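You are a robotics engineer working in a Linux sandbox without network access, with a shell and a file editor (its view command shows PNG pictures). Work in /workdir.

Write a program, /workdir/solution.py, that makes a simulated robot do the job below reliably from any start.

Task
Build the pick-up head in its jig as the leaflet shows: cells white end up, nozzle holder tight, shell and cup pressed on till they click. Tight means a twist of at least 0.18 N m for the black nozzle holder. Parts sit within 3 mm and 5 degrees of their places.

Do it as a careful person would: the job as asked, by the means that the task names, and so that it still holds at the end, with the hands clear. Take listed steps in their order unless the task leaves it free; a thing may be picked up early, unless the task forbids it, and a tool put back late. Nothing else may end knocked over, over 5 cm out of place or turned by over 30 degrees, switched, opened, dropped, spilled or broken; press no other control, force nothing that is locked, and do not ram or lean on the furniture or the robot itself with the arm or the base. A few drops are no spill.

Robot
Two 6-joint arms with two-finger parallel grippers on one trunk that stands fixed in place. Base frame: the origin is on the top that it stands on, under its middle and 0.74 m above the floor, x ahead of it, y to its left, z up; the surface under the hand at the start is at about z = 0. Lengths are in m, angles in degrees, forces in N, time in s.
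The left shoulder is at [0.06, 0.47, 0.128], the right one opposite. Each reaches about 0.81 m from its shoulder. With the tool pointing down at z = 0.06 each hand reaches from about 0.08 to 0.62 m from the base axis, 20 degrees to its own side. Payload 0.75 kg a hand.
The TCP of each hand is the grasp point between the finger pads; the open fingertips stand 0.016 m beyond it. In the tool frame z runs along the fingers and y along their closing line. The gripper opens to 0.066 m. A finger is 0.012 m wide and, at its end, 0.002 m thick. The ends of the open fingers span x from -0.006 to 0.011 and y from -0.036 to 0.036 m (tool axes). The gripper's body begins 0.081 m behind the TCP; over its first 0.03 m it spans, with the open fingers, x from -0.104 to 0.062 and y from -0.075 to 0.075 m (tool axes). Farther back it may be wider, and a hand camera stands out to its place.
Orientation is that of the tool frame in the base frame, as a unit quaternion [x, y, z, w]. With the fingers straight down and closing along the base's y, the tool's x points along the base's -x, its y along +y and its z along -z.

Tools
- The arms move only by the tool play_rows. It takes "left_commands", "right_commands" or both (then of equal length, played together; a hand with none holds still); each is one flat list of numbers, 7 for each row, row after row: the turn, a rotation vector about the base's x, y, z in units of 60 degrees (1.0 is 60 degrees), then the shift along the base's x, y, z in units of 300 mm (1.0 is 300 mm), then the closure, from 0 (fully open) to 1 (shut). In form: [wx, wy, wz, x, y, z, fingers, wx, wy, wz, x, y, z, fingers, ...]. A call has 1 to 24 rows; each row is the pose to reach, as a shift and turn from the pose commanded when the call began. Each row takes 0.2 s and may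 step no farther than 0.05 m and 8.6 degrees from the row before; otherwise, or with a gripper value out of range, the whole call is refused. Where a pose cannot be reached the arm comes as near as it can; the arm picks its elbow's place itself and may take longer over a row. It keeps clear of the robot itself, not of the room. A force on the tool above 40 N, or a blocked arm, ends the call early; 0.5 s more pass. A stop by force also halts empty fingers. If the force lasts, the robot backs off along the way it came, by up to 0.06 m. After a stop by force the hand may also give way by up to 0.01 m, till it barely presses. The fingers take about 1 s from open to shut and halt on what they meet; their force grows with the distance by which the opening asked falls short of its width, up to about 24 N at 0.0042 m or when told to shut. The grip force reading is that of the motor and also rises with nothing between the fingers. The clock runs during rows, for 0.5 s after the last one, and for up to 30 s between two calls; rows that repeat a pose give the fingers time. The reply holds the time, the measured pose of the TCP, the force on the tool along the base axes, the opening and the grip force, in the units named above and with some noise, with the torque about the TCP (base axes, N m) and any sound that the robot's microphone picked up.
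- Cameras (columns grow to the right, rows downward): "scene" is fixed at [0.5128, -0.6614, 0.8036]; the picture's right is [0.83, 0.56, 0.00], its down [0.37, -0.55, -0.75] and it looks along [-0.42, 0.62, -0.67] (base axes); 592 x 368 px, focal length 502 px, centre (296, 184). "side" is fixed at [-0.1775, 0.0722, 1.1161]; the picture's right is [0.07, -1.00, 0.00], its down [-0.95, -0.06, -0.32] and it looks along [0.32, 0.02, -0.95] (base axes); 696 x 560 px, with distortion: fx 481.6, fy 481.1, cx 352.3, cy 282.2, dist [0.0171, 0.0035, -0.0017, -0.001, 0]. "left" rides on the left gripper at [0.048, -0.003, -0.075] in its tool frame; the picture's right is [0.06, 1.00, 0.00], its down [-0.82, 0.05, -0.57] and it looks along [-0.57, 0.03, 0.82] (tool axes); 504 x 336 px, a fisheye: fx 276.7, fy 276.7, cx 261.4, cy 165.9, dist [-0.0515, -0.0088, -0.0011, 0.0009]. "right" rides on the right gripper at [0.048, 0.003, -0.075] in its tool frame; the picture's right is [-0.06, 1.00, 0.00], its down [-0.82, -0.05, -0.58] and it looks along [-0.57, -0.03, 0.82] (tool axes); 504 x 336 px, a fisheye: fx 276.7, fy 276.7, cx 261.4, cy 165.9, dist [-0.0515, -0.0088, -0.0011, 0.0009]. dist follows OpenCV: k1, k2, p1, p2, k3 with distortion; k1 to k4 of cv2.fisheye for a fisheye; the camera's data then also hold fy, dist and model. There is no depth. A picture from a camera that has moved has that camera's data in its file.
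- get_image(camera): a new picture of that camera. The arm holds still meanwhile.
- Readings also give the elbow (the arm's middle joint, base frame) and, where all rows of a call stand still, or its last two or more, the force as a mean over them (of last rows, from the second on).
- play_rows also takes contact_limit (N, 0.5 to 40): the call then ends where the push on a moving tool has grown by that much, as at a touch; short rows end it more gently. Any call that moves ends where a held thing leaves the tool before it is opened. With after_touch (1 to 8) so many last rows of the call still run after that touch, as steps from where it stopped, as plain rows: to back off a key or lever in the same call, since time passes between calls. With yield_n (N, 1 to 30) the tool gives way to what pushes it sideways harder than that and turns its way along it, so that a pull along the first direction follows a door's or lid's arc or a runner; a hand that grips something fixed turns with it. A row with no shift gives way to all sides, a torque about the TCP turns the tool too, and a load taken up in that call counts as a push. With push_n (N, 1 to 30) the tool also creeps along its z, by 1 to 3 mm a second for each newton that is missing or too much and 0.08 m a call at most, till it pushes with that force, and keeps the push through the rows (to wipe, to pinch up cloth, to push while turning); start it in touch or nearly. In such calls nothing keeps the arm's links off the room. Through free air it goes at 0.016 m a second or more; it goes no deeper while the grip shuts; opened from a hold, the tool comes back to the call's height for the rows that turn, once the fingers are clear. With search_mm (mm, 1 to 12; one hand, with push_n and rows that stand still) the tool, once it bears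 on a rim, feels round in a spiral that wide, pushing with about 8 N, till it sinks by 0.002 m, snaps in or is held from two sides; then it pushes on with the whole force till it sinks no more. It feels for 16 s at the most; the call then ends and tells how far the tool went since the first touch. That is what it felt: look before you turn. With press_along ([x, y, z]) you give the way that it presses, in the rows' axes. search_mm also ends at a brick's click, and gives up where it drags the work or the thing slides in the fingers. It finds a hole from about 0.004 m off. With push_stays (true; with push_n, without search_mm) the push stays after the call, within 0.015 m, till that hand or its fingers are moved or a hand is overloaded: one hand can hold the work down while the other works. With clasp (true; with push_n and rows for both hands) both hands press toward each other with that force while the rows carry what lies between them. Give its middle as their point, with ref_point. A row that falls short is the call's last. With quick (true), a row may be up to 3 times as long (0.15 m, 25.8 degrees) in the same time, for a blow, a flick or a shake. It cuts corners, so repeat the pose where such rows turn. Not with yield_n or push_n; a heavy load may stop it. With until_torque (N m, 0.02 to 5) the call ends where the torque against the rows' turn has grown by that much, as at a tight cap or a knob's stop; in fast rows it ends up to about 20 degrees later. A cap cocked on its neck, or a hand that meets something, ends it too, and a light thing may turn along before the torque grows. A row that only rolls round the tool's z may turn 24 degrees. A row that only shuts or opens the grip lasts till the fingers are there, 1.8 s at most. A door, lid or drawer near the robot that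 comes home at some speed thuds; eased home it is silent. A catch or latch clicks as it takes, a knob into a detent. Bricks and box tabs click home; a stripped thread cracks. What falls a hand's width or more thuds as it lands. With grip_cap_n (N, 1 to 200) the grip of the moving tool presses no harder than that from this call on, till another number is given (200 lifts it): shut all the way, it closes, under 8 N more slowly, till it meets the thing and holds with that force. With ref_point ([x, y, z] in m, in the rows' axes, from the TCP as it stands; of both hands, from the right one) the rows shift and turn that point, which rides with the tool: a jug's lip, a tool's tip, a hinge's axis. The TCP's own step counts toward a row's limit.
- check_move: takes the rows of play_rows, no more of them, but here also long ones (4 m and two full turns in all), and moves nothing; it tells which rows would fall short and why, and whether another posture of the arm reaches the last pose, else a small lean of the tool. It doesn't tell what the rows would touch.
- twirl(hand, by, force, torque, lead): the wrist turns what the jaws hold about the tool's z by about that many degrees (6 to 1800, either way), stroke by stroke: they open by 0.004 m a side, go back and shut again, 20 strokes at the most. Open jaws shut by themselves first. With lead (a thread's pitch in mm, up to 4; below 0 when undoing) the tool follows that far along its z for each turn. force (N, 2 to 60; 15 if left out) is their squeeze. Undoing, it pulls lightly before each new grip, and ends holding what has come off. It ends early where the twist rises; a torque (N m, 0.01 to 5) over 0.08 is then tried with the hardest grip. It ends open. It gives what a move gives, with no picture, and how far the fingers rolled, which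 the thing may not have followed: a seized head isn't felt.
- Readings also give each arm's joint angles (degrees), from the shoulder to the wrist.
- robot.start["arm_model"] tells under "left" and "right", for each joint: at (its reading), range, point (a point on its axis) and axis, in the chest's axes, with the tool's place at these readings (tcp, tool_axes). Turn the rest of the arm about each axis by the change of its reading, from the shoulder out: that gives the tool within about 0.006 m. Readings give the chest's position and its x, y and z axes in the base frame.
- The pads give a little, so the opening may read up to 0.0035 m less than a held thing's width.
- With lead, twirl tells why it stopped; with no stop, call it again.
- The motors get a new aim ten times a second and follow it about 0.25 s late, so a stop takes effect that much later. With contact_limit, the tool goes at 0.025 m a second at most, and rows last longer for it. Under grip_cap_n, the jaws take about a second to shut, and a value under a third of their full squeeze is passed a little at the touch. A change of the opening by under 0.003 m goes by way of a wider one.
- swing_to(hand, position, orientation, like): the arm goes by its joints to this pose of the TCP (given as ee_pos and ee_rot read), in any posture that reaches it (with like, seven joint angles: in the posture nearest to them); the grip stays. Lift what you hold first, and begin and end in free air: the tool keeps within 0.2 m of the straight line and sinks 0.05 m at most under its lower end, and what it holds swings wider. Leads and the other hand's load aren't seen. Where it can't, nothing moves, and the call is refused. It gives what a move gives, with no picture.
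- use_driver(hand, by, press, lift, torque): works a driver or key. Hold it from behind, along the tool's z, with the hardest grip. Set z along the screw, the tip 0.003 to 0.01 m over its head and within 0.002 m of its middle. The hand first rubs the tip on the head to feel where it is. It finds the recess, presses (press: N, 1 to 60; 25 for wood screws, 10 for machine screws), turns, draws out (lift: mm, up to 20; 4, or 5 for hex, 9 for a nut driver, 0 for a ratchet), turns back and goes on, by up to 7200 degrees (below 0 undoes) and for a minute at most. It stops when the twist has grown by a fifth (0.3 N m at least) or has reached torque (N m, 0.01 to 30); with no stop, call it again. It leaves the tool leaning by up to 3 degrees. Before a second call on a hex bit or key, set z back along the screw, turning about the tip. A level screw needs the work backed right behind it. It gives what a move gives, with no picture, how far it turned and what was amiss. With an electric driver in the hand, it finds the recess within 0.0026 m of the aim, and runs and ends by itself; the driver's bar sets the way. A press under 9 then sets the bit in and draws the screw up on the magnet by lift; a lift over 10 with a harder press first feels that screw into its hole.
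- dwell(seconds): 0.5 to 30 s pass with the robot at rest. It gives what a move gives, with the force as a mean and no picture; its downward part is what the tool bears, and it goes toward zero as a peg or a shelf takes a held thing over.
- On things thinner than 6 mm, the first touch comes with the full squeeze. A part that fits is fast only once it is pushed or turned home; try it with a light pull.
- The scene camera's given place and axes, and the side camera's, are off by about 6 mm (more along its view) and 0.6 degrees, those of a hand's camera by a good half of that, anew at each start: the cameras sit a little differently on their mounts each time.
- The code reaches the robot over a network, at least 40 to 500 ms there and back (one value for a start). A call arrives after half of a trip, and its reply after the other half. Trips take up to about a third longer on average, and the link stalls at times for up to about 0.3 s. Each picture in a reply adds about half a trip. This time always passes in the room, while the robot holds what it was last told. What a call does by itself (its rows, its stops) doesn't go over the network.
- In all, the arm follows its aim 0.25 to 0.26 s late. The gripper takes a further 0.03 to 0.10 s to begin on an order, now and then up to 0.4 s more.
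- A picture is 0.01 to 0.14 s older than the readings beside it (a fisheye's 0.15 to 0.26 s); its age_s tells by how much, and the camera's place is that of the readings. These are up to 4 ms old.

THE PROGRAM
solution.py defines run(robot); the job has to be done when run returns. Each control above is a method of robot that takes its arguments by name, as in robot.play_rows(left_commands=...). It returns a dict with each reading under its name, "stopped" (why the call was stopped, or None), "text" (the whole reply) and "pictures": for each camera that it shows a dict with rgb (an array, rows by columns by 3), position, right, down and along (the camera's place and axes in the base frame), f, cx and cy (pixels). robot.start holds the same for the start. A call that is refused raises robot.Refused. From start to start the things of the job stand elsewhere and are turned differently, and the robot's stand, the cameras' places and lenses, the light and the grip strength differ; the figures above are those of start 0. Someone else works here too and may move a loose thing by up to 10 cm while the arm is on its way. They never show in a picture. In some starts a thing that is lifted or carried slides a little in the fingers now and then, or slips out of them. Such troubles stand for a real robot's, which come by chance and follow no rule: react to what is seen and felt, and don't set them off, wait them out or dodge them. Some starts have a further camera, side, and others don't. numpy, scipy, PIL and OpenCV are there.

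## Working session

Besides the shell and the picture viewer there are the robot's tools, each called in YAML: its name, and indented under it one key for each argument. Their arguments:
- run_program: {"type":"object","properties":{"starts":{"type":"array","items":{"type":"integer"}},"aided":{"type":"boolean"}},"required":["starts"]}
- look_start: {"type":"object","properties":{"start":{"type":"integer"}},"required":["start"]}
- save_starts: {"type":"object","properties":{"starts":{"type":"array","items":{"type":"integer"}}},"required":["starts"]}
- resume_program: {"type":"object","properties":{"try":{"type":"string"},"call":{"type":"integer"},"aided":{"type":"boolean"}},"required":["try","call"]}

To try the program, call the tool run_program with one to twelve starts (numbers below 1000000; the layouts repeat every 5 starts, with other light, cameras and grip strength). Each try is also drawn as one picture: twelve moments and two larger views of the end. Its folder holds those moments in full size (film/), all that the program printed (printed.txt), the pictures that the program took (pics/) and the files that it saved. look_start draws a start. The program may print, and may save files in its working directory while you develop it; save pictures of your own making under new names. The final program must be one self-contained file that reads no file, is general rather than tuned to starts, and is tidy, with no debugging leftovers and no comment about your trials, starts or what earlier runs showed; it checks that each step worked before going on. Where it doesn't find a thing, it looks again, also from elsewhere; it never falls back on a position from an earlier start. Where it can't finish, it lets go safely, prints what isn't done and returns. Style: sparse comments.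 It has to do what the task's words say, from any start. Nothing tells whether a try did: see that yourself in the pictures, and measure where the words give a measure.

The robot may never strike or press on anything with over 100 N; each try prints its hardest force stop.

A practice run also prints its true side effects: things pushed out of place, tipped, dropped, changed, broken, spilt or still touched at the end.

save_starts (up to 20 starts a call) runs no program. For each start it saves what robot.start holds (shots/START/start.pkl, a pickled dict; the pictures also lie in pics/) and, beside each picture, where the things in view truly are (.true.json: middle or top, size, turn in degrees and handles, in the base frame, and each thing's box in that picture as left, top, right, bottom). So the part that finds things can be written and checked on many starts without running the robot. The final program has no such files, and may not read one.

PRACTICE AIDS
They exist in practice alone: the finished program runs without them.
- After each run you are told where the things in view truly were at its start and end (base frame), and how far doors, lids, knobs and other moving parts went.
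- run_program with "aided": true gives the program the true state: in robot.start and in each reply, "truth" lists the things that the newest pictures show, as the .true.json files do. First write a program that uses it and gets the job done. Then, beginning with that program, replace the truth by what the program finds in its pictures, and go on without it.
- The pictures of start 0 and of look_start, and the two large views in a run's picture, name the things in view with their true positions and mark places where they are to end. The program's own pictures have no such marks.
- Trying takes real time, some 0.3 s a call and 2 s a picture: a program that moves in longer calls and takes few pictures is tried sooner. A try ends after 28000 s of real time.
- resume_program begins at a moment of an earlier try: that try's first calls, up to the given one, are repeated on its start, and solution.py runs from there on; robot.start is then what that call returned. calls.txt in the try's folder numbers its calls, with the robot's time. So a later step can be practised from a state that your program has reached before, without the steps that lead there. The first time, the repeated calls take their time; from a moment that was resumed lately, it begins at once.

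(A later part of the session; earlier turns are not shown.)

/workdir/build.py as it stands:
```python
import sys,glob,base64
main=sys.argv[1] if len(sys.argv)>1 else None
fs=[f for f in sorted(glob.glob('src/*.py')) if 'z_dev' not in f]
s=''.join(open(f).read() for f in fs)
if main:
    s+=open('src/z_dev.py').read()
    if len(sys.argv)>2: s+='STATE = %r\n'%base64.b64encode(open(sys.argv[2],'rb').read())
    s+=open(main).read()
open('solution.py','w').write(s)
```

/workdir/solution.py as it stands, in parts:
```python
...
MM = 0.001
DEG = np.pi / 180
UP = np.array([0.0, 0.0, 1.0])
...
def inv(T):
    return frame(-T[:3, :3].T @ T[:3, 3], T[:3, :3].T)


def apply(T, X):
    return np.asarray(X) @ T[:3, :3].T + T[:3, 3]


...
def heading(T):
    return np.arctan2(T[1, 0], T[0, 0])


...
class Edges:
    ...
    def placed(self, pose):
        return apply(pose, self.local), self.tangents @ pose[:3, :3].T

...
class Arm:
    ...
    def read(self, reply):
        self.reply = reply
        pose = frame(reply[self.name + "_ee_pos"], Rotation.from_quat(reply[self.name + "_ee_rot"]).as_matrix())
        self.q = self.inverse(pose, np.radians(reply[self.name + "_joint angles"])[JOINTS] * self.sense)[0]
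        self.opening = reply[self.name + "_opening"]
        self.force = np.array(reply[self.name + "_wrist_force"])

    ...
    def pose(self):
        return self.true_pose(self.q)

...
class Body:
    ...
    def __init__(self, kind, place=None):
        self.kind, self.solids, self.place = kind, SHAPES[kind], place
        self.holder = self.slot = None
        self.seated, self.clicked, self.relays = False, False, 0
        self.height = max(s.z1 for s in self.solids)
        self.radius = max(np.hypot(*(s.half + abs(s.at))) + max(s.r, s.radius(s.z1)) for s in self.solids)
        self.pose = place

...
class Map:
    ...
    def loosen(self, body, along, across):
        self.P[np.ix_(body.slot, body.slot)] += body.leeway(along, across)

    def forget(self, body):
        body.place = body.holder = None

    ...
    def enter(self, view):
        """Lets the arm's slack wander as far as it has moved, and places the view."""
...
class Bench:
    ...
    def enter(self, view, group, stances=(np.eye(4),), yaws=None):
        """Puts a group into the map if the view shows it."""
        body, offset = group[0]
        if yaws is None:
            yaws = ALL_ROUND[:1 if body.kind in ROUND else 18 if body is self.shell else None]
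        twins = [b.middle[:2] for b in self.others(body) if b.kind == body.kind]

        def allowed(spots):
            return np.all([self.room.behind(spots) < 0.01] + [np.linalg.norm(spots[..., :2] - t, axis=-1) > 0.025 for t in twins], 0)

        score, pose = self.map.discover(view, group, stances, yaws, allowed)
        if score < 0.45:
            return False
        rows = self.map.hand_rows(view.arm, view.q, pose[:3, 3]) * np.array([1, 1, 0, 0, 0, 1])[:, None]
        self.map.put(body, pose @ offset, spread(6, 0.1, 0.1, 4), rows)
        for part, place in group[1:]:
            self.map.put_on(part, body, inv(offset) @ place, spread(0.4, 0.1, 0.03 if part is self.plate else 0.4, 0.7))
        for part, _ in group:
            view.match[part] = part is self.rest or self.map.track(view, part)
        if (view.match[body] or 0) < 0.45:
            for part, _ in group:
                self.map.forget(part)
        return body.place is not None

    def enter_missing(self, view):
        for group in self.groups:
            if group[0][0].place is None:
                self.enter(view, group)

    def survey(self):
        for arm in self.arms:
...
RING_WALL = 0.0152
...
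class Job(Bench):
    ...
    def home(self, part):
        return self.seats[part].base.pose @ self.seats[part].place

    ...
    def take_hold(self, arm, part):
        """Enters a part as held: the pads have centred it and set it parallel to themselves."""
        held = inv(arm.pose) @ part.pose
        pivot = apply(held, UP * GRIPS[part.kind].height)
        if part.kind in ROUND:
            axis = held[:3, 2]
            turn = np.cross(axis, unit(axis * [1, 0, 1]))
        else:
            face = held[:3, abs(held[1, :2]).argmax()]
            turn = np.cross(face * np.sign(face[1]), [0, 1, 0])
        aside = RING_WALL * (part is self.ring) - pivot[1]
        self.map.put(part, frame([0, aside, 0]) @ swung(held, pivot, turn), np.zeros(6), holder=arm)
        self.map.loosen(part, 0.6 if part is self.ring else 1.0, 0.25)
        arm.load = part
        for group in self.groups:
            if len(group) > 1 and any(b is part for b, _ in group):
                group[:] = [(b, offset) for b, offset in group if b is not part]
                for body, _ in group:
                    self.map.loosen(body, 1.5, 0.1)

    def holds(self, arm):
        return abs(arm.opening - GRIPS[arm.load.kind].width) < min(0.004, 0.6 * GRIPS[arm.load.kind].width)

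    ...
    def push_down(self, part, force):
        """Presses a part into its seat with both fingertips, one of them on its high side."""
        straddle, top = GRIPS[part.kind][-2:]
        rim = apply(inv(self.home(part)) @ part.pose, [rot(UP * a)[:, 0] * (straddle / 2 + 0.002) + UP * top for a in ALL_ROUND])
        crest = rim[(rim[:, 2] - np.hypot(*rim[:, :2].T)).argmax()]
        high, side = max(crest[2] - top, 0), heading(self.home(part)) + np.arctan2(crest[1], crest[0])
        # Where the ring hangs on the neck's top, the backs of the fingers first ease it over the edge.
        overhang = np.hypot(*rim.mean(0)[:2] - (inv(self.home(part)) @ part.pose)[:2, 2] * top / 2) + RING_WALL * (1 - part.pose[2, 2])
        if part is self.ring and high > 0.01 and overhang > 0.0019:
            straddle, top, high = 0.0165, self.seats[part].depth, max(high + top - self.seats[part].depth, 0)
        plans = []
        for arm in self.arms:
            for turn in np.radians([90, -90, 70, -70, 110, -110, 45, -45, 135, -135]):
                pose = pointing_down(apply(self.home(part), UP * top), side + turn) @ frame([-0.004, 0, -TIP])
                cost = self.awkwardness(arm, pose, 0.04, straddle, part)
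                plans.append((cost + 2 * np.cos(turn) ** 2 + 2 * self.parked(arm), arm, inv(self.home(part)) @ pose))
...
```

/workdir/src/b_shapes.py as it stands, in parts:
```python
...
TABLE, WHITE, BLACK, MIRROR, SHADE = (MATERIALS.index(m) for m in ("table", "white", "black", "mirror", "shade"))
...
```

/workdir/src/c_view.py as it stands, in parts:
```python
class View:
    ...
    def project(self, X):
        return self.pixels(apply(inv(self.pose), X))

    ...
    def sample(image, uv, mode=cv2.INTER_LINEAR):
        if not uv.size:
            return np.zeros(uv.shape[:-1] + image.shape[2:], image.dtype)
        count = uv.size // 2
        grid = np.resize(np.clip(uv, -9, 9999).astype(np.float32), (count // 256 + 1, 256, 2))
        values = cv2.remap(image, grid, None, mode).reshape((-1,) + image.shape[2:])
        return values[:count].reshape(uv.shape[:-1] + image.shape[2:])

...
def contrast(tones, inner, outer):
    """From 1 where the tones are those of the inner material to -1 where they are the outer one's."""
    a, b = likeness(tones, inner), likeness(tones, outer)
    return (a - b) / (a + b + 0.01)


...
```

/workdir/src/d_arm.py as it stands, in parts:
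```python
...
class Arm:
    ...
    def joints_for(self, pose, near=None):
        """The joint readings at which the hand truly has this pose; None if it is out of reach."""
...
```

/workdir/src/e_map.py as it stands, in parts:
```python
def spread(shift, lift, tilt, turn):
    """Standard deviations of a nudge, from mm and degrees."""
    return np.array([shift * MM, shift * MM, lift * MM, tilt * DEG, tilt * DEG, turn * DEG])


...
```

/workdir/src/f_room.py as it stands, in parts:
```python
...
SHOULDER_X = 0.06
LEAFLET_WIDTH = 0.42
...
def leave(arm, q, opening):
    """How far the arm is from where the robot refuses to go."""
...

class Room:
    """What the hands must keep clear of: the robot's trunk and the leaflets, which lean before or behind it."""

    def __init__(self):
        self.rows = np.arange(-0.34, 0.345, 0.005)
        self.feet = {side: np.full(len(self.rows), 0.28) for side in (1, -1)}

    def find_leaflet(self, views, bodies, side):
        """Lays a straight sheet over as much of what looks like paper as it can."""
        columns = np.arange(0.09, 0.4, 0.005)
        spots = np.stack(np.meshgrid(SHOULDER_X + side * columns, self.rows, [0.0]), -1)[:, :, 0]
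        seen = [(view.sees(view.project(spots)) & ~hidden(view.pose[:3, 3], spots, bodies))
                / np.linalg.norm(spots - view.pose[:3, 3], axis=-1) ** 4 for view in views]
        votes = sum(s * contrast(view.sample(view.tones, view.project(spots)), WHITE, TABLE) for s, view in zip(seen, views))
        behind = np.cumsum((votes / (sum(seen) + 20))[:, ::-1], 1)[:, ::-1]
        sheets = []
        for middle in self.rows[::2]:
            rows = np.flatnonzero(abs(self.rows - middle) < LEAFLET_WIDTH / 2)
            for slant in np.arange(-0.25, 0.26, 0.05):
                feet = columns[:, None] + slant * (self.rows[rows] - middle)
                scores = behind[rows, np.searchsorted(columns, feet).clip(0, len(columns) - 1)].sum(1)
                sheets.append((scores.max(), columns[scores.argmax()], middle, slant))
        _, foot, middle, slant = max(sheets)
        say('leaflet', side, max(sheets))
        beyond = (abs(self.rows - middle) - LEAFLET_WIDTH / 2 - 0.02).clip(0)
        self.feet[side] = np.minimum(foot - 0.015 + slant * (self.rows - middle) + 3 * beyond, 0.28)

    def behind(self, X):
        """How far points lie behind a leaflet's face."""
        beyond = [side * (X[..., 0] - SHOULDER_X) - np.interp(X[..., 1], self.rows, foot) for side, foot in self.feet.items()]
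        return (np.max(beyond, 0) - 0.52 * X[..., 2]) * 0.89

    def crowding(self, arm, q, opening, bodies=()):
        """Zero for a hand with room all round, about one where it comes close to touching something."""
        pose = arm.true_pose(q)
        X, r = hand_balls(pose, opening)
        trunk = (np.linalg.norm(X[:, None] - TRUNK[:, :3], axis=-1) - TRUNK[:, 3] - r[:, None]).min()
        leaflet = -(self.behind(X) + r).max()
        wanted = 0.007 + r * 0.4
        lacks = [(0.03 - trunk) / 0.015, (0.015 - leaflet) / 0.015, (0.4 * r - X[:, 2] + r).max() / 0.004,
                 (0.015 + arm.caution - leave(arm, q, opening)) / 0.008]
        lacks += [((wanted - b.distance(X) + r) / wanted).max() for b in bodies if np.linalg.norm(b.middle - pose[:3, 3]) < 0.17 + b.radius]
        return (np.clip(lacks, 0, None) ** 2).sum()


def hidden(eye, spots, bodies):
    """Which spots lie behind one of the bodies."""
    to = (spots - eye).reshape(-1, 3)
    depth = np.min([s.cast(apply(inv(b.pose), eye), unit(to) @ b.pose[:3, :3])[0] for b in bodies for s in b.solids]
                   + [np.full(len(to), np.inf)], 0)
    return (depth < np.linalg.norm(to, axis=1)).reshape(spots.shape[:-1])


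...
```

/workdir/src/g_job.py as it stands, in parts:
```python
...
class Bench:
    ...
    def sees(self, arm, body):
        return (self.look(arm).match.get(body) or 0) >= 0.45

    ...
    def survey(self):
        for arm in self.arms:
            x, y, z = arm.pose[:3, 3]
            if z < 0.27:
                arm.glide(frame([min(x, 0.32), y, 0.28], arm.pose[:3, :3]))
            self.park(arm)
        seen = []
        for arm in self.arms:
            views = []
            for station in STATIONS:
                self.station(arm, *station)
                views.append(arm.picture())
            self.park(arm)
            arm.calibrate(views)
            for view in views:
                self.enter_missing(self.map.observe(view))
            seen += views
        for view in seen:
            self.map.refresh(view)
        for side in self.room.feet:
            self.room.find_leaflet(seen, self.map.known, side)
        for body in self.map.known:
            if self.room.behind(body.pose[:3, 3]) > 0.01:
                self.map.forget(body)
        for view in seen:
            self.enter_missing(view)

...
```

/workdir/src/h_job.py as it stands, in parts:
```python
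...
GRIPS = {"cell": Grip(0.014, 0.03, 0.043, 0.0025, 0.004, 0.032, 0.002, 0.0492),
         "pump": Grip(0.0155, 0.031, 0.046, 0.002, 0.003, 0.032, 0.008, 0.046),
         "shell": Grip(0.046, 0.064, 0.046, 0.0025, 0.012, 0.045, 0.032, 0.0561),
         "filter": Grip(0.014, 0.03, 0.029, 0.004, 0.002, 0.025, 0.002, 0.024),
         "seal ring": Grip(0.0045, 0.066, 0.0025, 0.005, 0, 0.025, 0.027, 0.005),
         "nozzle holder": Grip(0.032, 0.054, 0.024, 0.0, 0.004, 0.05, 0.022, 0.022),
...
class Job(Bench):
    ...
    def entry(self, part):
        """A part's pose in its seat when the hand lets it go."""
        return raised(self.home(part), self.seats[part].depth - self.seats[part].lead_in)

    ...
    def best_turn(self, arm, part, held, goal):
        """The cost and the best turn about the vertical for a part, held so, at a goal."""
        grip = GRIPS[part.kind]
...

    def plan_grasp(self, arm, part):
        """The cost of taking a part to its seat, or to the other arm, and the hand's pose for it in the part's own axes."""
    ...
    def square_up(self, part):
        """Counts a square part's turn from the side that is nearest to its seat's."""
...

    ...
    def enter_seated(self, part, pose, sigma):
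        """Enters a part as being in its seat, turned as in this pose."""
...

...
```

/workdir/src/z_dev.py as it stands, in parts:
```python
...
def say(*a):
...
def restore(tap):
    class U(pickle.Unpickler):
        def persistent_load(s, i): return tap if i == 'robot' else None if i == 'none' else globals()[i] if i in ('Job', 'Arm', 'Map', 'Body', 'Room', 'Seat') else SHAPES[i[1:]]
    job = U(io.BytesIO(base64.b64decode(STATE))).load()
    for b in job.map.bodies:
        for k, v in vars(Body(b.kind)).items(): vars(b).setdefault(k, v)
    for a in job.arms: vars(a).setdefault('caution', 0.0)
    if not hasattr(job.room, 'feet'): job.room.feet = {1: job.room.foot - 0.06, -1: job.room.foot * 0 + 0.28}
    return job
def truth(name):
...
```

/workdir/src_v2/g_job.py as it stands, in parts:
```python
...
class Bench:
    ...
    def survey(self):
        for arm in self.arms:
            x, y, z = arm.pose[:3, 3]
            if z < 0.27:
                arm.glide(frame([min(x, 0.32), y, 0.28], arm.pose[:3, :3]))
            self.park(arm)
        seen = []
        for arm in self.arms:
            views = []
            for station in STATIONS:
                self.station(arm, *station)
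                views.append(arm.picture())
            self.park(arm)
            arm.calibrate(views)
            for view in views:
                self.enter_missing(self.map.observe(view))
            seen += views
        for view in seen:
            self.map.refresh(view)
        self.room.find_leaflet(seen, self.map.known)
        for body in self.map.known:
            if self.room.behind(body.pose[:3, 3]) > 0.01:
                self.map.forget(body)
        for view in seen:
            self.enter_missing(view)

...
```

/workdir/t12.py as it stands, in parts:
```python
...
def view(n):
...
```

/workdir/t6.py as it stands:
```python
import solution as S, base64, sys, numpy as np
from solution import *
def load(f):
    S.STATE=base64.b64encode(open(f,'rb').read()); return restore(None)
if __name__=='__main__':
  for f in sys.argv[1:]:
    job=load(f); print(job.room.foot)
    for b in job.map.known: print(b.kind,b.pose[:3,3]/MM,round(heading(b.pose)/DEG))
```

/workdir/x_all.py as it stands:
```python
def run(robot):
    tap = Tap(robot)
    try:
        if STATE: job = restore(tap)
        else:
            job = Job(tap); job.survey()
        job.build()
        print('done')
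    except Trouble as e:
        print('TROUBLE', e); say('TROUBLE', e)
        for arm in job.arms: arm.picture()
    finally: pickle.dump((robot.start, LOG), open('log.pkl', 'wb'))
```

```bash
cd /workdir; cat > ed.py <<'E'
def sub(f,a,b,n=1):
    s=open(f).read(); assert s.count(a)>=1,(f,a); open(f,'w').write(s.replace(a,b) if n==0 else s.replace(a,b,n))
def between(f,a,b,new):
    s=open(f).read(); i=s.index(a); j=s.index(b,i) if b else len(s); open(f,'w').write(s[:i]+new+s[j:])
A,B,C,D,E,F,G,H,Z=['src/'+n+'.py' for n in 'a_geom b_shapes c_view d_arm e_map f_room g_job h_job z_dev'.split()]
E
python3 - <<'X'
from ed import *
sub(H,'''        rim = apply(inv(self.home(part)) @ part.pose, [rot''','''        placed = inv(self.home(part)) @ part.pose
        rim = apply(placed, [rot''')
sub(H,'''np.hypot(*rim.mean(0)[:2] - (inv(self.home(part)) @ part.pose)[:2, 2] * top / 2) + RING_WALL * (1 - part.pose[2, 2])''','''np.hypot(*apply(placed, UP * top / 2)[:2]) + RING_WALL * (1 - placed[2, 2])''')
between(H,'        arm.load = part\n        for group in self.groups:','    def holds(','''        arm.load, part.taken = part, True
        for group in self.groups:
            for body in [b for b, _ in group if not b.taken] if part in dict(group) else []:
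                self.map.loosen(body, 1.5, 0.1)

''')
sub(E,'self.seated, self.clicked, self.relays = False, False, 0','self.taken, self.seated, self.clicked, self.relays = False, False, False, 0')
between(G,'        for group in self.groups:\n            if len(group) > 1 and any','        self.map.forget(part)\n        return part is not','''        for group in self.groups:
            left = [(b, offset) for b, offset in group if b is part or not b.taken]
            if part in dict(left) and len(left) > 1 and self.enter(view, left) and (view.match[part] or 0) >= 0.45:
                return True
''')
X
python3 build.py x_all.py; cat > t22.py <<'E'
import sys,pickle,time
from solution import *
import solution as S
class Replay:
    Refused=Exception
    def __init__(s,run):
        s.start,log=pickle.load(open(f'runs/{run}/log.pkl','rb')); s.log=log; s.i=0
    def __getattr__(s,name):
        def call(**k):
            pics=[j for j in range(s.i,len(s.log)) if s.log[j][0]=='get_image']
            if name=='get_image': s.i=pics[0]+1; return s.log[pics[0]][2]
            if name=='swing_to': s.i+=1; return s.log[s.i-1][2]
            return s.log[pics[0]-1][2]
        return call
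S.say=lambda *a: print(*a) if 'route' not in a[0] else None
for run in sys.argv[1:]:
    t=time.time(); job=Job(Replay(run)); 
    job.station=lambda arm,*a: arm.read(arm.robot.play_rows()); job.park=lambda arm:None
    for a in job.arms: a.glide=lambda *a:None
    job.survey(); print(run,time.time()-t)
    for b in job.map.known: print(' ',b.kind,b.pose[:3,3]/MM,round(heading(b.pose)/DEG))
    for s,f in job.room.feet.items(): print(s,(0.06+s*f[::8])/MM)
E
python3 t22.py 035_start4 035_start3 035_start2 035_start1 035_start5
```

```text
leaflet 1 (np.float64(114.1918383771575), np.float64(0.19000000000000009), np.float64(-0.26999999999999996), np.float64(-5.551115123125783e-17))
leaflet -1 (np.float64(405.10632263514196), np.float64(0.27000000000000013), np.float64(-0.15999999999999986), np.float64(0.1499999999999999))
035_start4 8.27663516998291
  jig [   6.81 -140.5    -0.03] 179
  end plate [   6.56 -140.54    7.97] 180
  rack [ 132.96 -243.09    0.03] -120
  rest [53.12 94.91  0.01] 1
  cell [ 121.7  -262.72    4.05] -120
  cell [  99.52 -301.63    4.07] -120
  pump [ 143.92 -223.54    4.02] -120
  shell [  13.71 -308.     -0.01] 6
  filter [ 166.49 -184.12    4.  ] -120
  seal ring [53.11 94.93 12.01] 1
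  nozzle holder [ 94.79 -35.35   0.01] 1
  cup [-37.66 131.22  -0.01] 1
1 [235. 235. 235. 235. 235. 235. 235. 235. 295. 340. 340. 340. 340. 340. 340. 340. 340. 340.]
-1 [-168. -174. -180. -186. -192. -198. -204. -210. -216. -220. -220. -220. -220. -220. -220. -220. -220. -220.]
leaflet 1 (np.float64(478.5215002271175), np.float64(0.24000000000000013), np.float64(0.1500000000000004), np.float64(-5.551115123125783e-17))
leaflet -1 (np.float64(8.037346879236313), np.float64(0.2100000000000001), np.float64(0.3400000000000006), np.float64(-0.050000000000000044))
035_start3 5.509150743484497
  jig [88.19 39.04  0.01] 0
  end plate [88.06 39.09  8.03] 0
  rack [ 20.36 242.85  -0.03] 102
  rest [  25.58 -119.92   -0.01] 0
  cell [ 15.85 264.68   4.01] 102
  cell [  6.67 308.91   4.07] 102
  pump [ 24.87 220.67   3.94] 102
  shell [245.71 141.13   0.02] 16
  filter [ 34.12 176.11   3.86] 102
  seal ring [  25.58 -119.91   11.99] 0
  nozzle holder [ 142.99 -174.43    0.01] 1
  cup [ 188.97 -286.59    0.  ] 0
1 [340. 340. 340. 340. 340. 340. 340. 285. 285. 285. 285. 285. 285. 285. 285. 285. 285. 285.]
-1 [-220. -220. -220. -220. -220. -220. -220. -220. -220. -220. -220. -177. -145. -143. -141. -139. -137. -135.]
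leaflet 1 (np.float64(789.8124726986573), np.float64(0.23000000000000012), np.float64(0.10000000000000037), np.float64(0.04999999999999993))
leaflet -1 (np.float64(15.634038299173687), np.float64(0.15000000000000005), np.float64(0.3400000000000006), np.float64(-5.551115123125783e-17))
035_start2 5.120410442352295
  jig [151.19  89.2    0.02] -1
  end plate [151.64  89.05   8.06] -1
  rack [ 19.27 272.3   -0.01] 92
  rest [ 40.59 -96.64  -0.  ] 0
  cell [ 18.31 294.56   4.03] 92
  cell [ 16.79 339.72   4.06] 92
  pump [ 20.06 249.78   3.97] 92
  shell [118.7  335.93   0.  ] 80
  filter [ 21.82 204.42   3.93] 92
  seal ring [ 40.59 -96.66  12.  ] 0
  nozzle holder [183.33  -0.18  -0.  ] 3
  cup [ 138.07 -232.73   -0.  ] 1
1 [340. 340. 340. 340. 340. 293. 265. 267. 269. 271. 273. 275. 277. 279. 281. 283. 285. 317.]
-1 [-220. -220. -220. -220. -220. -220. -220. -220. -220. -220. -220. -105.  -75.  -75.  -75.  -75.  -75.  -75.]
leaflet 1 (np.float64(521.6197259872872), np.float64(0.16500000000000006), np.float64(-0.04999999999999977), np.float64(0.1499999999999999))
leaflet -1 (np.float64(10.492814613611062), np.float64(0.2100000000000001), np.float64(0.2700000000000005), np.float64(-5.551115123125783e-17))
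035_start1 4.1633429527282715
  jig [93.39 40.42  0.02] 0
  end plate [93.3  40.47  8.04] 0
  rack [ 63.06 237.55  -0.02] 87
  rest [134.85 -76.25   0.01] 0
  cell [ 64.26 259.83   3.99] 87
  cell [ 66.98 304.86   4.02] 87
  pump [ 61.62 215.12   3.96] 87
  shell [246.04 225.99   0.01] 2
  filter [ 59.03 169.79   3.92] 87
  seal ring [134.84 -76.27  12.01] 0
  nozzle holder [ 41.69 -76.09  -0.02] -1
  cup [ 112.56 -152.96    0.01] -1
1 [340.  232.5 178.5 184.5 190.5 196.5 202.5 208.5 214.5 220.5 226.5 232.5 238.5 244.5 340.  340.  340.  340. ]
-1 [-220. -220. -220. -220. -220. -220. -220. -220. -220. -195. -135. -135. -135. -135. -135. -135. -135. -135.]
leaflet 1 (np.float64(634.5145930540135), np.float64(0.27500000000000013), np.float64(-0.059999999999999776), np.float64(-0.10000000000000003))
leaflet -1 (np.float64(41.272789503655204), np.float64(0.16000000000000006), np.float64(0.31000000000000055), np.float64(-5.551115123125783e-17))
035_start5 4.743231773376465
  jig [144.33  88.52   0.01] 0
  end plate [144.41  88.33   8.08] -1
  rack [ 35.77 189.15  -0.02] 103
  rest [174.6  -24.92   0.02] 0
  cell [ 30.78 211.07   3.99] 103
  cell [ 20.92 254.9    4.01] 103
  pump [ 40.55 167.23   3.95] 103
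  shell [168.71 210.11   0.02] 85
  filter [ 50.48 122.98   3.92] 103
  seal ring [174.6  -24.92  12.02] 0
  nozzle holder [ 120.09 -132.34   -0.  ] 0
  cup [ 214.09 -148.01   -0.02] 0
1 [340. 340. 340. 336. 332. 328. 324. 320. 316. 312. 308. 304. 300. 326. 340. 340. 340. 340.]
-1 [-220. -220. -220. -220. -220. -220. -220. -220. -220. -220. -145.  -85.  -85.  -85.  -85.  -85.  -85.  -85.]
```

```bash
cd /workdir; python3 - <<'X'
from ed import *
between(F,'class Room:','    def crowding(','''class Room:
    """What the hands must keep clear of: the robot's trunk and the leaflets, which lean before or behind it."""

    def __init__(self):
        self.rows = np.arange(-0.34, 0.345, 0.005)
        self.side, self.foot = 0, np.full(len(self.rows), 0.28)

    def sheets(self, views, bodies, side):
        """Straight sheets on one side of the robot, each with how much of what looks like paper it covers."""
        columns = np.arange(0.09, 0.4, 0.005)
        spots = np.stack(np.meshgrid(SHOULDER_X + side * columns, self.rows, [0.0]), -1)[:, :, 0]
        seen = [(view.sees(view.project(spots)) & ~hidden(view.pose[:3, 3], spots, bodies))
                / np.linalg.norm(spots - view.pose[:3, 3], axis=-1) ** 4 for view in views]
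        votes = sum(s * contrast(view.sample(view.tones, view.project(spots)), WHITE, TABLE) for s, view in zip(seen, views))
        behind = np.cumsum((votes / (sum(seen) + 20))[:, ::-1], 1)[:, ::-1]
        for middle in self.rows[::2]:
            rows = np.flatnonzero(abs(self.rows - middle) < LEAFLET_WIDTH / 2)
            for slant in np.arange(-0.25, 0.26, 0.05):
                feet = columns[:, None] + slant * (self.rows[rows] - middle)
                scores = behind[rows, np.searchsorted(columns, feet).clip(0, len(columns) - 1)].sum(1)
                yield scores.max(), side, columns[scores.argmax()], middle, slant

    def find_leaflet(self, views, bodies):
        score, self.side, foot, middle, slant = max(max(self.sheets(views, bodies, side)) for side in (1, -1))
        say('leaflet', score, self.side, foot, middle, slant)
        beyond = (abs(self.rows - middle) - LEAFLET_WIDTH / 2 - 0.02).clip(0)
        self.foot = np.minimum(foot - 0.015 + slant * (self.rows - middle) + 3 * beyond, 0.28)

    def behind(self, X):
        """How far points lie behind the leaflet's face."""
        out = X[..., 0] - SHOULDER_X
        return ((self.side * out if self.side else abs(out)) - np.interp(X[..., 1], self.rows, self.foot) - 0.52 * X[..., 2]) * 0.89

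''')
sub(G,'''        for side in self.room.feet:
            self.room.find_leaflet(seen, self.map.known, side)
''','''        self.room.find_leaflet(seen, self.map.known)
''')
sub(Z,'''    if not hasattr(job.room, 'feet'): job.room.feet = {1: job.room.foot - 0.06, -1: job.room.foot * 0 + 0.28}
''','''    if not hasattr(job.room, 'side'): job.room.side, job.room.foot = 1, job.room.foot - 0.06
''')
X
python3 build.py x_all.py; cat > t23.py <<'E'
from t6 import *
import time
S.say=lambda *a:None
for f in sys.argv[1:]:
  job=load(f); print(f)
  if 'start4' in f: job.room.side=-1; job.room.foot=job.room.foot*0+0.25
  for part in job.to_do:
    t=time.time()
    if part is job.shell: job.square_up(part)
    out=[]
    for arm in job.arms:
        cost,hold=job.plan_grasp(arm,part)
        if hold is not None:
            c2=job.best_turn(arm,part,inv(hold),job.entry(part))[0]
            out.append(f'{arm.name} {cost:.2f} seat {c2:.2f} lean {np.arccos(-hold[2,2])/DEG:.0f} yaw {heading(part.pose@hold)/DEG:.0f} leave {leave(arm,arm.joints_for(part.pose@hold),GRIPS[part.kind].opening)/MM:.0f}')
    print(' ',part.kind,out,round(time.time()-t,1))
    job.enter_seated(part,part.pose,spread(1,1,1,1))
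E
python3 t23.py runs/035_start{1,2,3,4,5}/state_0.pkl
```

```text
runs/035_start1/state_0.pkl
  cell ['left 0.60 seat 0.00 lean 12 yaw 87 leave 78'] 6.9
  cell ['left 1.24 seat 0.11 lean 20 yaw 77 leave 37'] 6.8
  pump ['left 1.12 seat 1.12 lean 0 yaw 87 leave 95'] 5.2
  shell ['left 0.03 seat 0.00 lean 0 yaw 92 leave 146'] 0.5
  filter ['left 0.82 seat 0.25 lean 0 yaw 87 leave 56'] 4.2
  seal ring ['left 0.00 seat 0.00 lean 0 yaw 90 leave 39', 'right 0.60 seat 0.00 lean 12 yaw -100 leave 62'] 1.5
  nozzle holder ['left 1.04 seat 0.00 lean 12 yaw 119 leave 23', 'right 1.29 seat 0.00 lean 12 yaw -91 leave 13'] 1.9
  cup ['left 1.16 seat 0.18 lean 12 yaw 89 leave 88', 'right 0.79 seat 0.18 lean 12 yaw -91 leave 104'] 3.2
runs/035_start2/state_0.pkl
  cell ['left 1.14 seat 0.01 lean 20 yaw 62 leave 40'] 5.7
  cell ['left 10.95 seat 0.05 lean 36 yaw 32 leave 2'] 6.7
  pump ['left 2.18 seat 1.36 lean 12 yaw -8 leave 49'] 6.7
  shell ['left 3.72 seat 0.01 lean 28 yaw 80 leave 10'] 0.7
  filter ['left 0.82 seat 0.25 lean 0 yaw 72 leave 76'] 4.4
  seal ring ['left 0.25 seat 0.00 lean 0 yaw 100 leave 17', 'right 1.93 seat 0.01 lean 28 yaw -90 leave 44'] 3.3
  nozzle holder ['left 0.01 seat 0.01 lean 0 yaw 93 leave 64', 'right 1.94 seat 0.01 lean 28 yaw -107 leave 52'] 2.5
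  cup ['left 3.49 seat 0.07 lean 36 yaw 90 leave 87', 'right 2.14 seat 0.20 lean 28 yaw -110 leave 47'] 6.7
runs/035_start3/state_0.pkl
  cell ['left 0.61 seat 0.01 lean 12 yaw 72 leave 80'] 4.4
  cell ['left 2.09 seat 0.15 lean 20 yaw -138 leave 37'] 5.5
  pump ['left 1.12 seat 1.11 lean 0 yaw 82 leave 86'] 6.5
  shell ['left 0.95 seat 0.19 lean 12 yaw -164 leave 165'] 0.9
  filter ['left 0.82 seat 0.25 lean 0 yaw 82 leave 42'] 5.8
  seal ring ['left 0.60 seat 0.00 lean 12 yaw 80 leave 15', 'right 0.60 seat 0.00 lean 12 yaw -80 leave 27'] 2.3
  nozzle holder ['left 1.55 seat 0.00 lean 20 yaw 100 leave 94', 'right 0.60 seat 0.00 lean 12 yaw -100 leave 120'] 2.8
  cup ['right 0.78 seat 0.18 lean 12 yaw -120 leave 37'] 4.6
runs/035_start4/state_0.pkl
  cell ['left 5.73 seat 0.26 lean 44 yaw 90 leave 83', 'right 0.01 seat 0.01 lean 0 yaw -100 leave 71'] 5.5
  cell ['right 0.63 seat 0.03 lean 12 yaw -100 leave 23'] 5.8
  pump ['left 8.15 seat 4.41 lean 36 yaw 100 leave 93', 'right 1.09 seat 1.09 lean 0 yaw -100 leave 110'] 6.2
  shell ['right 0.64 seat 0.02 lean 12 yaw -84 leave 21'] 0.6
  filter ['left 3.51 seat 0.53 lean 28 yaw 100 leave 117', 'right 0.82 seat 0.26 lean 0 yaw -100 leave 136'] 5.1
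  seal ring ['left 1.16 seat 0.03 lean 20 yaw 81 leave 24'] 5.0
  nozzle holder ['left 1.48 seat 0.17 lean 20 yaw 21 leave 22', 'right 0.15 seat 0.02 lean 0 yaw -179 leave 19'] 2.7
  cup ['left 1.71 seat 0.58 lean 20 yaw 71 leave 48'] 6.0
runs/035_start5/state_0.pkl
  cell ['left 0.01 seat 0.00 lean 0 yaw 73 leave 82'] 4.8
  cell ['left 0.61 seat 0.01 lean 12 yaw 73 leave 83'] 4.8
  pump ['left 1.10 seat 1.10 lean 0 yaw 83 leave 44'] 5.0
  shell ['left 0.03 seat 0.01 lean 0 yaw 86 leave 123'] 0.5
  filter ['left 0.82 seat 0.25 lean 0 yaw 93 leave 17'] 3.4
  seal ring ['left 0.01 seat 0.00 lean 0 yaw 90 leave 44', 'right 1.94 seat 0.01 lean 28 yaw -100 leave 71'] 3.1
  nozzle holder ['left 0.69 seat 0.00 lean 12 yaw 90 leave 62', 'right 1.93 seat 0.01 lean 28 yaw -100 leave 91'] 4.0
  cup ['left 1.48 seat 0.26 lean 20 yaw 100 leave 127', 'right 2.15 seat 0.20 lean 28 yaw -110 leave 149'] 5.8
```

run_program:
  starts: [2,3,4,6,7,8,9,10,11,12,13,14]
  aided: true

```text
start 2: the program crashed; ended at 409 s after 282 calls; force stops 0; side effects: none; picture: runs/041_start2/film.png
truly, at the start (base frame, m): purple cell middle [0.003, 0.338, 0.029], turned 93.0 degrees; purple cell middle [0.005, 0.293, 0.029], turned 93.0 degrees; small air pump middle [0.007, 0.248, 0.03], turned 93.0 degrees; yellow filter middle [0.009, 0.203, 0.016], turned 93.0 degrees; green seal ring middle [0.033, -0.097, 0.015], turned 63.0 degrees; white shell middle [0.104, 0.336, 0.035], turned -98.0 degrees; black nozzle holder middle [0.173, 0.001, 0.026], turned 103.0 degrees; red suction cup middle [0.131, -0.231, 0.009], turned 115.0 degrees; leaflet middle [0.439, -0.53, 0.133], turned -90.0 degrees; white sample box right lid wing middle [0.201, -0.499, 0.002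], turned to 0.0 degrees (shut 90.0, open 0.0); white sample box right back ear middle [0.212, -0.6, 0.002], turned to 0.0 degrees (shut 90.0, open 0.0); white sample box right side middle [0.212, -0.702, 0.002], turned to -0.0 degrees (shut 90.0, open 0.0); white sample box lid middle [0.1, -0.502, 0.002], turned to -0.0 degrees (shut 90.0, open 0.0); white sample box lid flap middle [0.1, -0.41, 0.002], turned to 0.0 degrees (shut 90.0, open 0.0); white sample box back wall middle [0.1, -0.599, 0.002], turned to -0.0 degrees (shut 90.0, open 0.0); white sample box middle [0.1, -0.702, 0.002], turned 0.0 degrees
truly, at the end (base frame, m): purple cell middle [0.15, 0.08, 0.039], turned 148.0 degrees; purple cell middle [0.15, 0.099, 0.039], turned 131.0 degrees; small air pump middle [0.13, 0.09, 0.04], turned -79.0 degrees; yellow filter middle [0.14, 0.09, 0.088], turned 110.0 degrees; green seal ring middle [0.033, -0.097, 0.015], turned 63.0 degrees; white shell middle [0.14, 0.09, 0.055], turned -90.0 degrees; black nozzle holder middle [0.173, 0.001, 0.026], turned 103.0 degrees; red suction cup middle [0.131, -0.231, 0.009], turned 115.0 degrees; grey end plate middle [0.14, 0.09, 0.018], turned -90.0 degrees; parts block middle [0.006, 0.271, 0.007], turned -87.0 degrees; leaflet middle [0.369, 0.106, 0.133], turned -92.0 degrees; seal rest middle [0.033, -0.097, 0.008], turned -117.0 degrees; leaflet middle [0.439, -0.53, 0.133], turned -90.0 degrees; white sample box right lid wing middle [0.201, -0.499, 0.002], turned to 0.0 degrees (shut 90.0, open 0.0); white sample box lid flap middle [0.1, -0.41, 0.002], turned to 0.0 degrees (shut 90.0, open 0.0); white sample box lid middle [0.1, -0.502, 0.002], turned to -0.0 degrees (shut 90.0, open 0.0)
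truly, parts that move: white sample box right lid wing turns from 90 (shut) to 0 (open) degrees: 0 at the start, 0 to 0 on the way, 0 at the end; white sample box right back ear turns from 90 (shut) to 0 (open) degrees: 0 at the start, 0 to 0 on the way, 0 at the end; white sample box right side turns from 90 (shut) to 0 (open) degrees: -0 at the start, -0 to -0 on the way, -0 at the end; white sample box lid turns from 90 (shut) to 0 (open) degrees: -0 at the start, -0 to -0 on the way, -0 at the end; white sample box lid flap turns from 90 (shut) to 0 (open) degrees: 0 at the start, 0 to 0 on the way, 0 at the end; white sample box back wall turns from 90 (shut) to 0 (open) degrees: -0 at the start, -0 to -0 on the way, -0 at the end
Traceback (most recent call last):
  File "solution.py", line 1757, in run
    job.build()
    ~~~~~~~~~^^
  File "solution.py", line 1684, in build
    self.mount(self.to_do[0])
    ~~~~~~~~~~^^^^^^^^^^^^^^^
  File "solution.py", line 1668, in mount
    self.deliver(part)
    ~~~~~~~~~~~~^^^^^^
  File "solution.py", line 1451, in deliver
    arm = self.fetch(part)
  File "solution.py", line 1318, in fetch
    self.travel(arm, raised(part.pose @ hold, grip.lift + 0.01), stay_up=True)
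    ~~~~~~~~~~~^^^^^^^^^^^^^^^^^^^^^^^^^^^^^^^^^^^^^^^^^^^^^^^^^^^^^^^^^^^^^^^
  File "solution.py", line 1094, in travel
    across = self.route(arm, end)
  File "solution.py", line 1075, in route
    keys = [arm.q] + [np.r_[q[:5], arm.q[5]] for q in stops[:1]] + [np.r_[q[:5], end[5]] for q in stops] + [end]
                            ~^^^^
TypeError: 'NoneType' object is not subscriptable

start 3: the program crashed; ended at 662 s after 383 calls; force stops 0; side effects: none; picture: runs/041_start3/film.png
truly, at the start (base frame, m): purple cell middle [0.009, 0.309, 0.029], turned 102.0 degrees; purple cell middle [0.018, 0.265, 0.029], turned 102.0 degrees; small air pump middle [0.027, 0.221, 0.03], turned 102.0 degrees; yellow filter middle [0.036, 0.177, 0.016], turned 102.0 degrees; green seal ring middle [0.027, -0.118, 0.015], turned 68.0 degrees; white shell middle [0.248, 0.142, 0.035], turned -74.0 degrees; black nozzle holder middle [0.144, -0.174, 0.026], turned 117.0 degrees; red suction cup middle [0.189, -0.29, 0.009], turned 115.0 degrees; leaflet middle [0.389, -0.58, 0.133], turned -90.0 degrees; leaflet middle [0.392, 0.15, 0.133], turned -89.0 degrees; white sample box right lid wing middle [0.151, -0.549, 0.002], turned to 0.0 degrees (shut 90.0, open 0.0); white sample box right back ear middle [0.162, -0.65, 0.002], turned to 0.0 degrees (shut 90.0, open 0.0); white sample box lid middle [0.05, -0.552, 0.002], turned to -0.0 degrees (shut 90.0, open 0.0); white sample box back wall middle [0.05, -0.649, 0.002], turned to -0.0 degrees (shut 90.0, open 0.0)
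truly, at the end (base frame, m): purple cell middle [0.1, 0.03, 0.039], turned -101.0 degrees; purple cell middle [0.1, 0.049, 0.039], turned 102.0 degrees; small air pump middle [0.081, 0.04, 0.04], turned -133.0 degrees; yellow filter middle [0.09, 0.04, 0.088], turned 129.0 degrees; green seal ring middle [0.031, -0.122, 0.015], turned 85.0 degrees; white shell middle [0.09, 0.04, 0.055], turned -90.0 degrees; black nozzle holder middle [0.144, -0.174, 0.026], turned 117.0 degrees; red suction cup middle [0.189, -0.29, 0.009], turned 115.0 degrees; leaflet middle [0.389, -0.58, 0.133], turned -90.0 degrees; leaflet middle [0.392, 0.15, 0.133], turned -89.0 degrees; white sample box right lid wing middle [0.151, -0.549, 0.002], turned to 0.0 degrees (shut 90.0, open 0.0); white sample box lid middle [0.05, -0.552, 0.002], turned to -0.0 degrees (shut 90.0, open 0.0); parts block middle [0.023, 0.242, 0.007], turned -78.0 degrees; white sample box right back ear middle [0.162, -0.65, 0.002], turned to 0.0 degrees (shut 90.0, open 0.0); white sample box back wall middle [0.05, -0.649, 0.002], turned to -0.0 degrees (shut 90.0, open 0.0)
truly, parts that move: white sample box right lid wing turns from 90 (shut) to 0 (open) degrees: 0 at the start, 0 to 0 on the way, 0 at the end; white sample box right back ear turns from 90 (shut) to 0 (open) degrees: 0 at the start, 0 to 0 on the way, 0 at the end; white sample box lid turns from 90 (shut) to 0 (open) degrees: -0 at the start, -0 to -0 on the way, -0 at the end; white sample box back wall turns from 90 (shut) to 0 (open) degrees: -0 at the start, -0 to -0 on the way, -0 at the end; white sample box right side turns from 90 (shut) to 0 (open) degrees: -0 at the start, -0 to -0 on the way, -0 at the end; white sample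 box left lid wing turns from 90 (shut) to 0 (open) degrees: 0 at the start, 0 to 0 on the way, 0 at the end
Fitting the seal ring: the right arm was stopped (stopped in row 5 (right hand): the held thing left the tool; the commanded pose is now the measured one).
Traceback (most recent call last):
  File "solution.py", line 1757, in run
    job.build()
    ~~~~~~~~~^^
  File "solution.py", line 1684, in build
    self.mount(self.to_do[0])
    ~~~~~~~~~~^^^^^^^^^^^^^^^
  File "solution.py", line 1668, in mount
    self.deliver(part)
    ~~~~~~~~~~~~^^^^^^
  File "solution.py", line 1451, in deliver
    arm = self.fetch(part)
  File "solution.py", line 1318, in fetch
    self.travel(arm, raised(part.pose @ hold, grip.lift + 0.01), stay_up=True)
    ~~~~~~~~~~~^^^^^^^^^^^^^^^^^^^^^^^^^^^^^^^^^^^^^^^^^^^^^^^^^^^^^^^^^^^^^^^
  File "solution.py", line 1094, in travel
    across = self.route(arm, end)
  File "solution.py", line 1075, in route
    keys = [arm.q] + [np.r_[q[:5], arm.q[5]] for q in stops[:1]] + [np.r_[q[:5], end[5]] for q in stops] + [end]
                            ~^^^^
TypeError: 'NoneType' object is not subscriptable

start 4: the program crashed; ended at 421 s after 291 calls; force stops 0; side effects: ph seal is still touched; picture: runs/041_start4/film.png
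truly, at the start (base frame, m): purple cell middle [0.104, -0.301, 0.029], turned -119.0 degrees; purple cell middle [0.126, -0.261, 0.029], turned -119.0 degrees; small air pump middle [0.148, -0.222, 0.03], turned -119.0 degrees; yellow filter middle [0.17, -0.183, 0.016], turned -119.0 degrees; green seal ring middle [0.055, 0.095, 0.015], turned -58.0 degrees; white shell middle [0.018, -0.308, 0.035], turned 97.0 degrees; black nozzle holder middle [0.098, -0.034, 0.026], turned -129.0 degrees; red suction cup middle [-0.036, 0.131, 0.009], turned -98.0 degrees; parts block middle [0.137, -0.242, 0.007], turned 61.0 degrees; white sample box left lid wing middle [0.152, 0.449, 0.002], turned to 0.0 degrees (shut 90.0, open 0.0); white sample box left back ear middle [0.162, 0.55, 0.002], turned to 0.0 degrees (shut 90.0, open 0.0); white sample box left side middle [0.162, 0.652, 0.002], turned to 0.0 degrees (shut 90.0, open 0.0); white sample box lid middle [0.05, 0.452, 0.002], turned to -0.0 degrees (shut 90.0, open 0.0); white sample box lid flap middle [0.05, 0.36, 0.002], turned to 0.0 degrees (shut 90.0, open 0.0); white sample box left front ear middle [0.162, 0.754, 0.002], turned to -0.0 degrees (shut 90.0, open 0.0)
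truly, at the end (base frame, m): purple cell middle [0.0, -0.13, 0.039], turned -123.0 degrees; purple cell middle [0.0, -0.15, 0.039], turned -68.0 degrees; small air pump middle [0.019, -0.14, 0.04], turned 44.0 degrees; yellow filter middle [0.01, -0.14, 0.088], turned -100.0 degrees; green seal ring middle [0.048, 0.1, 0.039], turned -36.0 degrees; white shell middle [0.01, -0.14, 0.055], turned 90.0 degrees; black nozzle holder middle [0.098, -0.034, 0.026], turned -129.0 degrees; red suction cup middle [-0.036, 0.131, 0.009], turned -98.0 degrees; seal rest middle [0.047, 0.099, 0.008], turned 135.0 degrees; grey end plate middle [0.01, -0.14, 0.018], turned 90.0 degrees; white sample box lid flap middle [0.05, 0.36, 0.002], turned to 0.0 degrees (shut 90.0, open 0.0); parts block middle [0.137, -0.242, 0.007], turned 61.0 degrees; white sample box lid middle [0.05, 0.452, 0.002], turned to -0.0 degrees (shut 90.0, open 0.0); white sample box right lid wing middle [-0.051, 0.449, 0.002], turned to 0.0 degrees (shut 90.0, open 0.0); white sample box left lid wing middle [0.152, 0.449, 0.002], turned to 0.0 degrees (shut 90.0, open 0.0); leaflet middle [-0.297, -0.16, 0.133], turned 97.0 degrees
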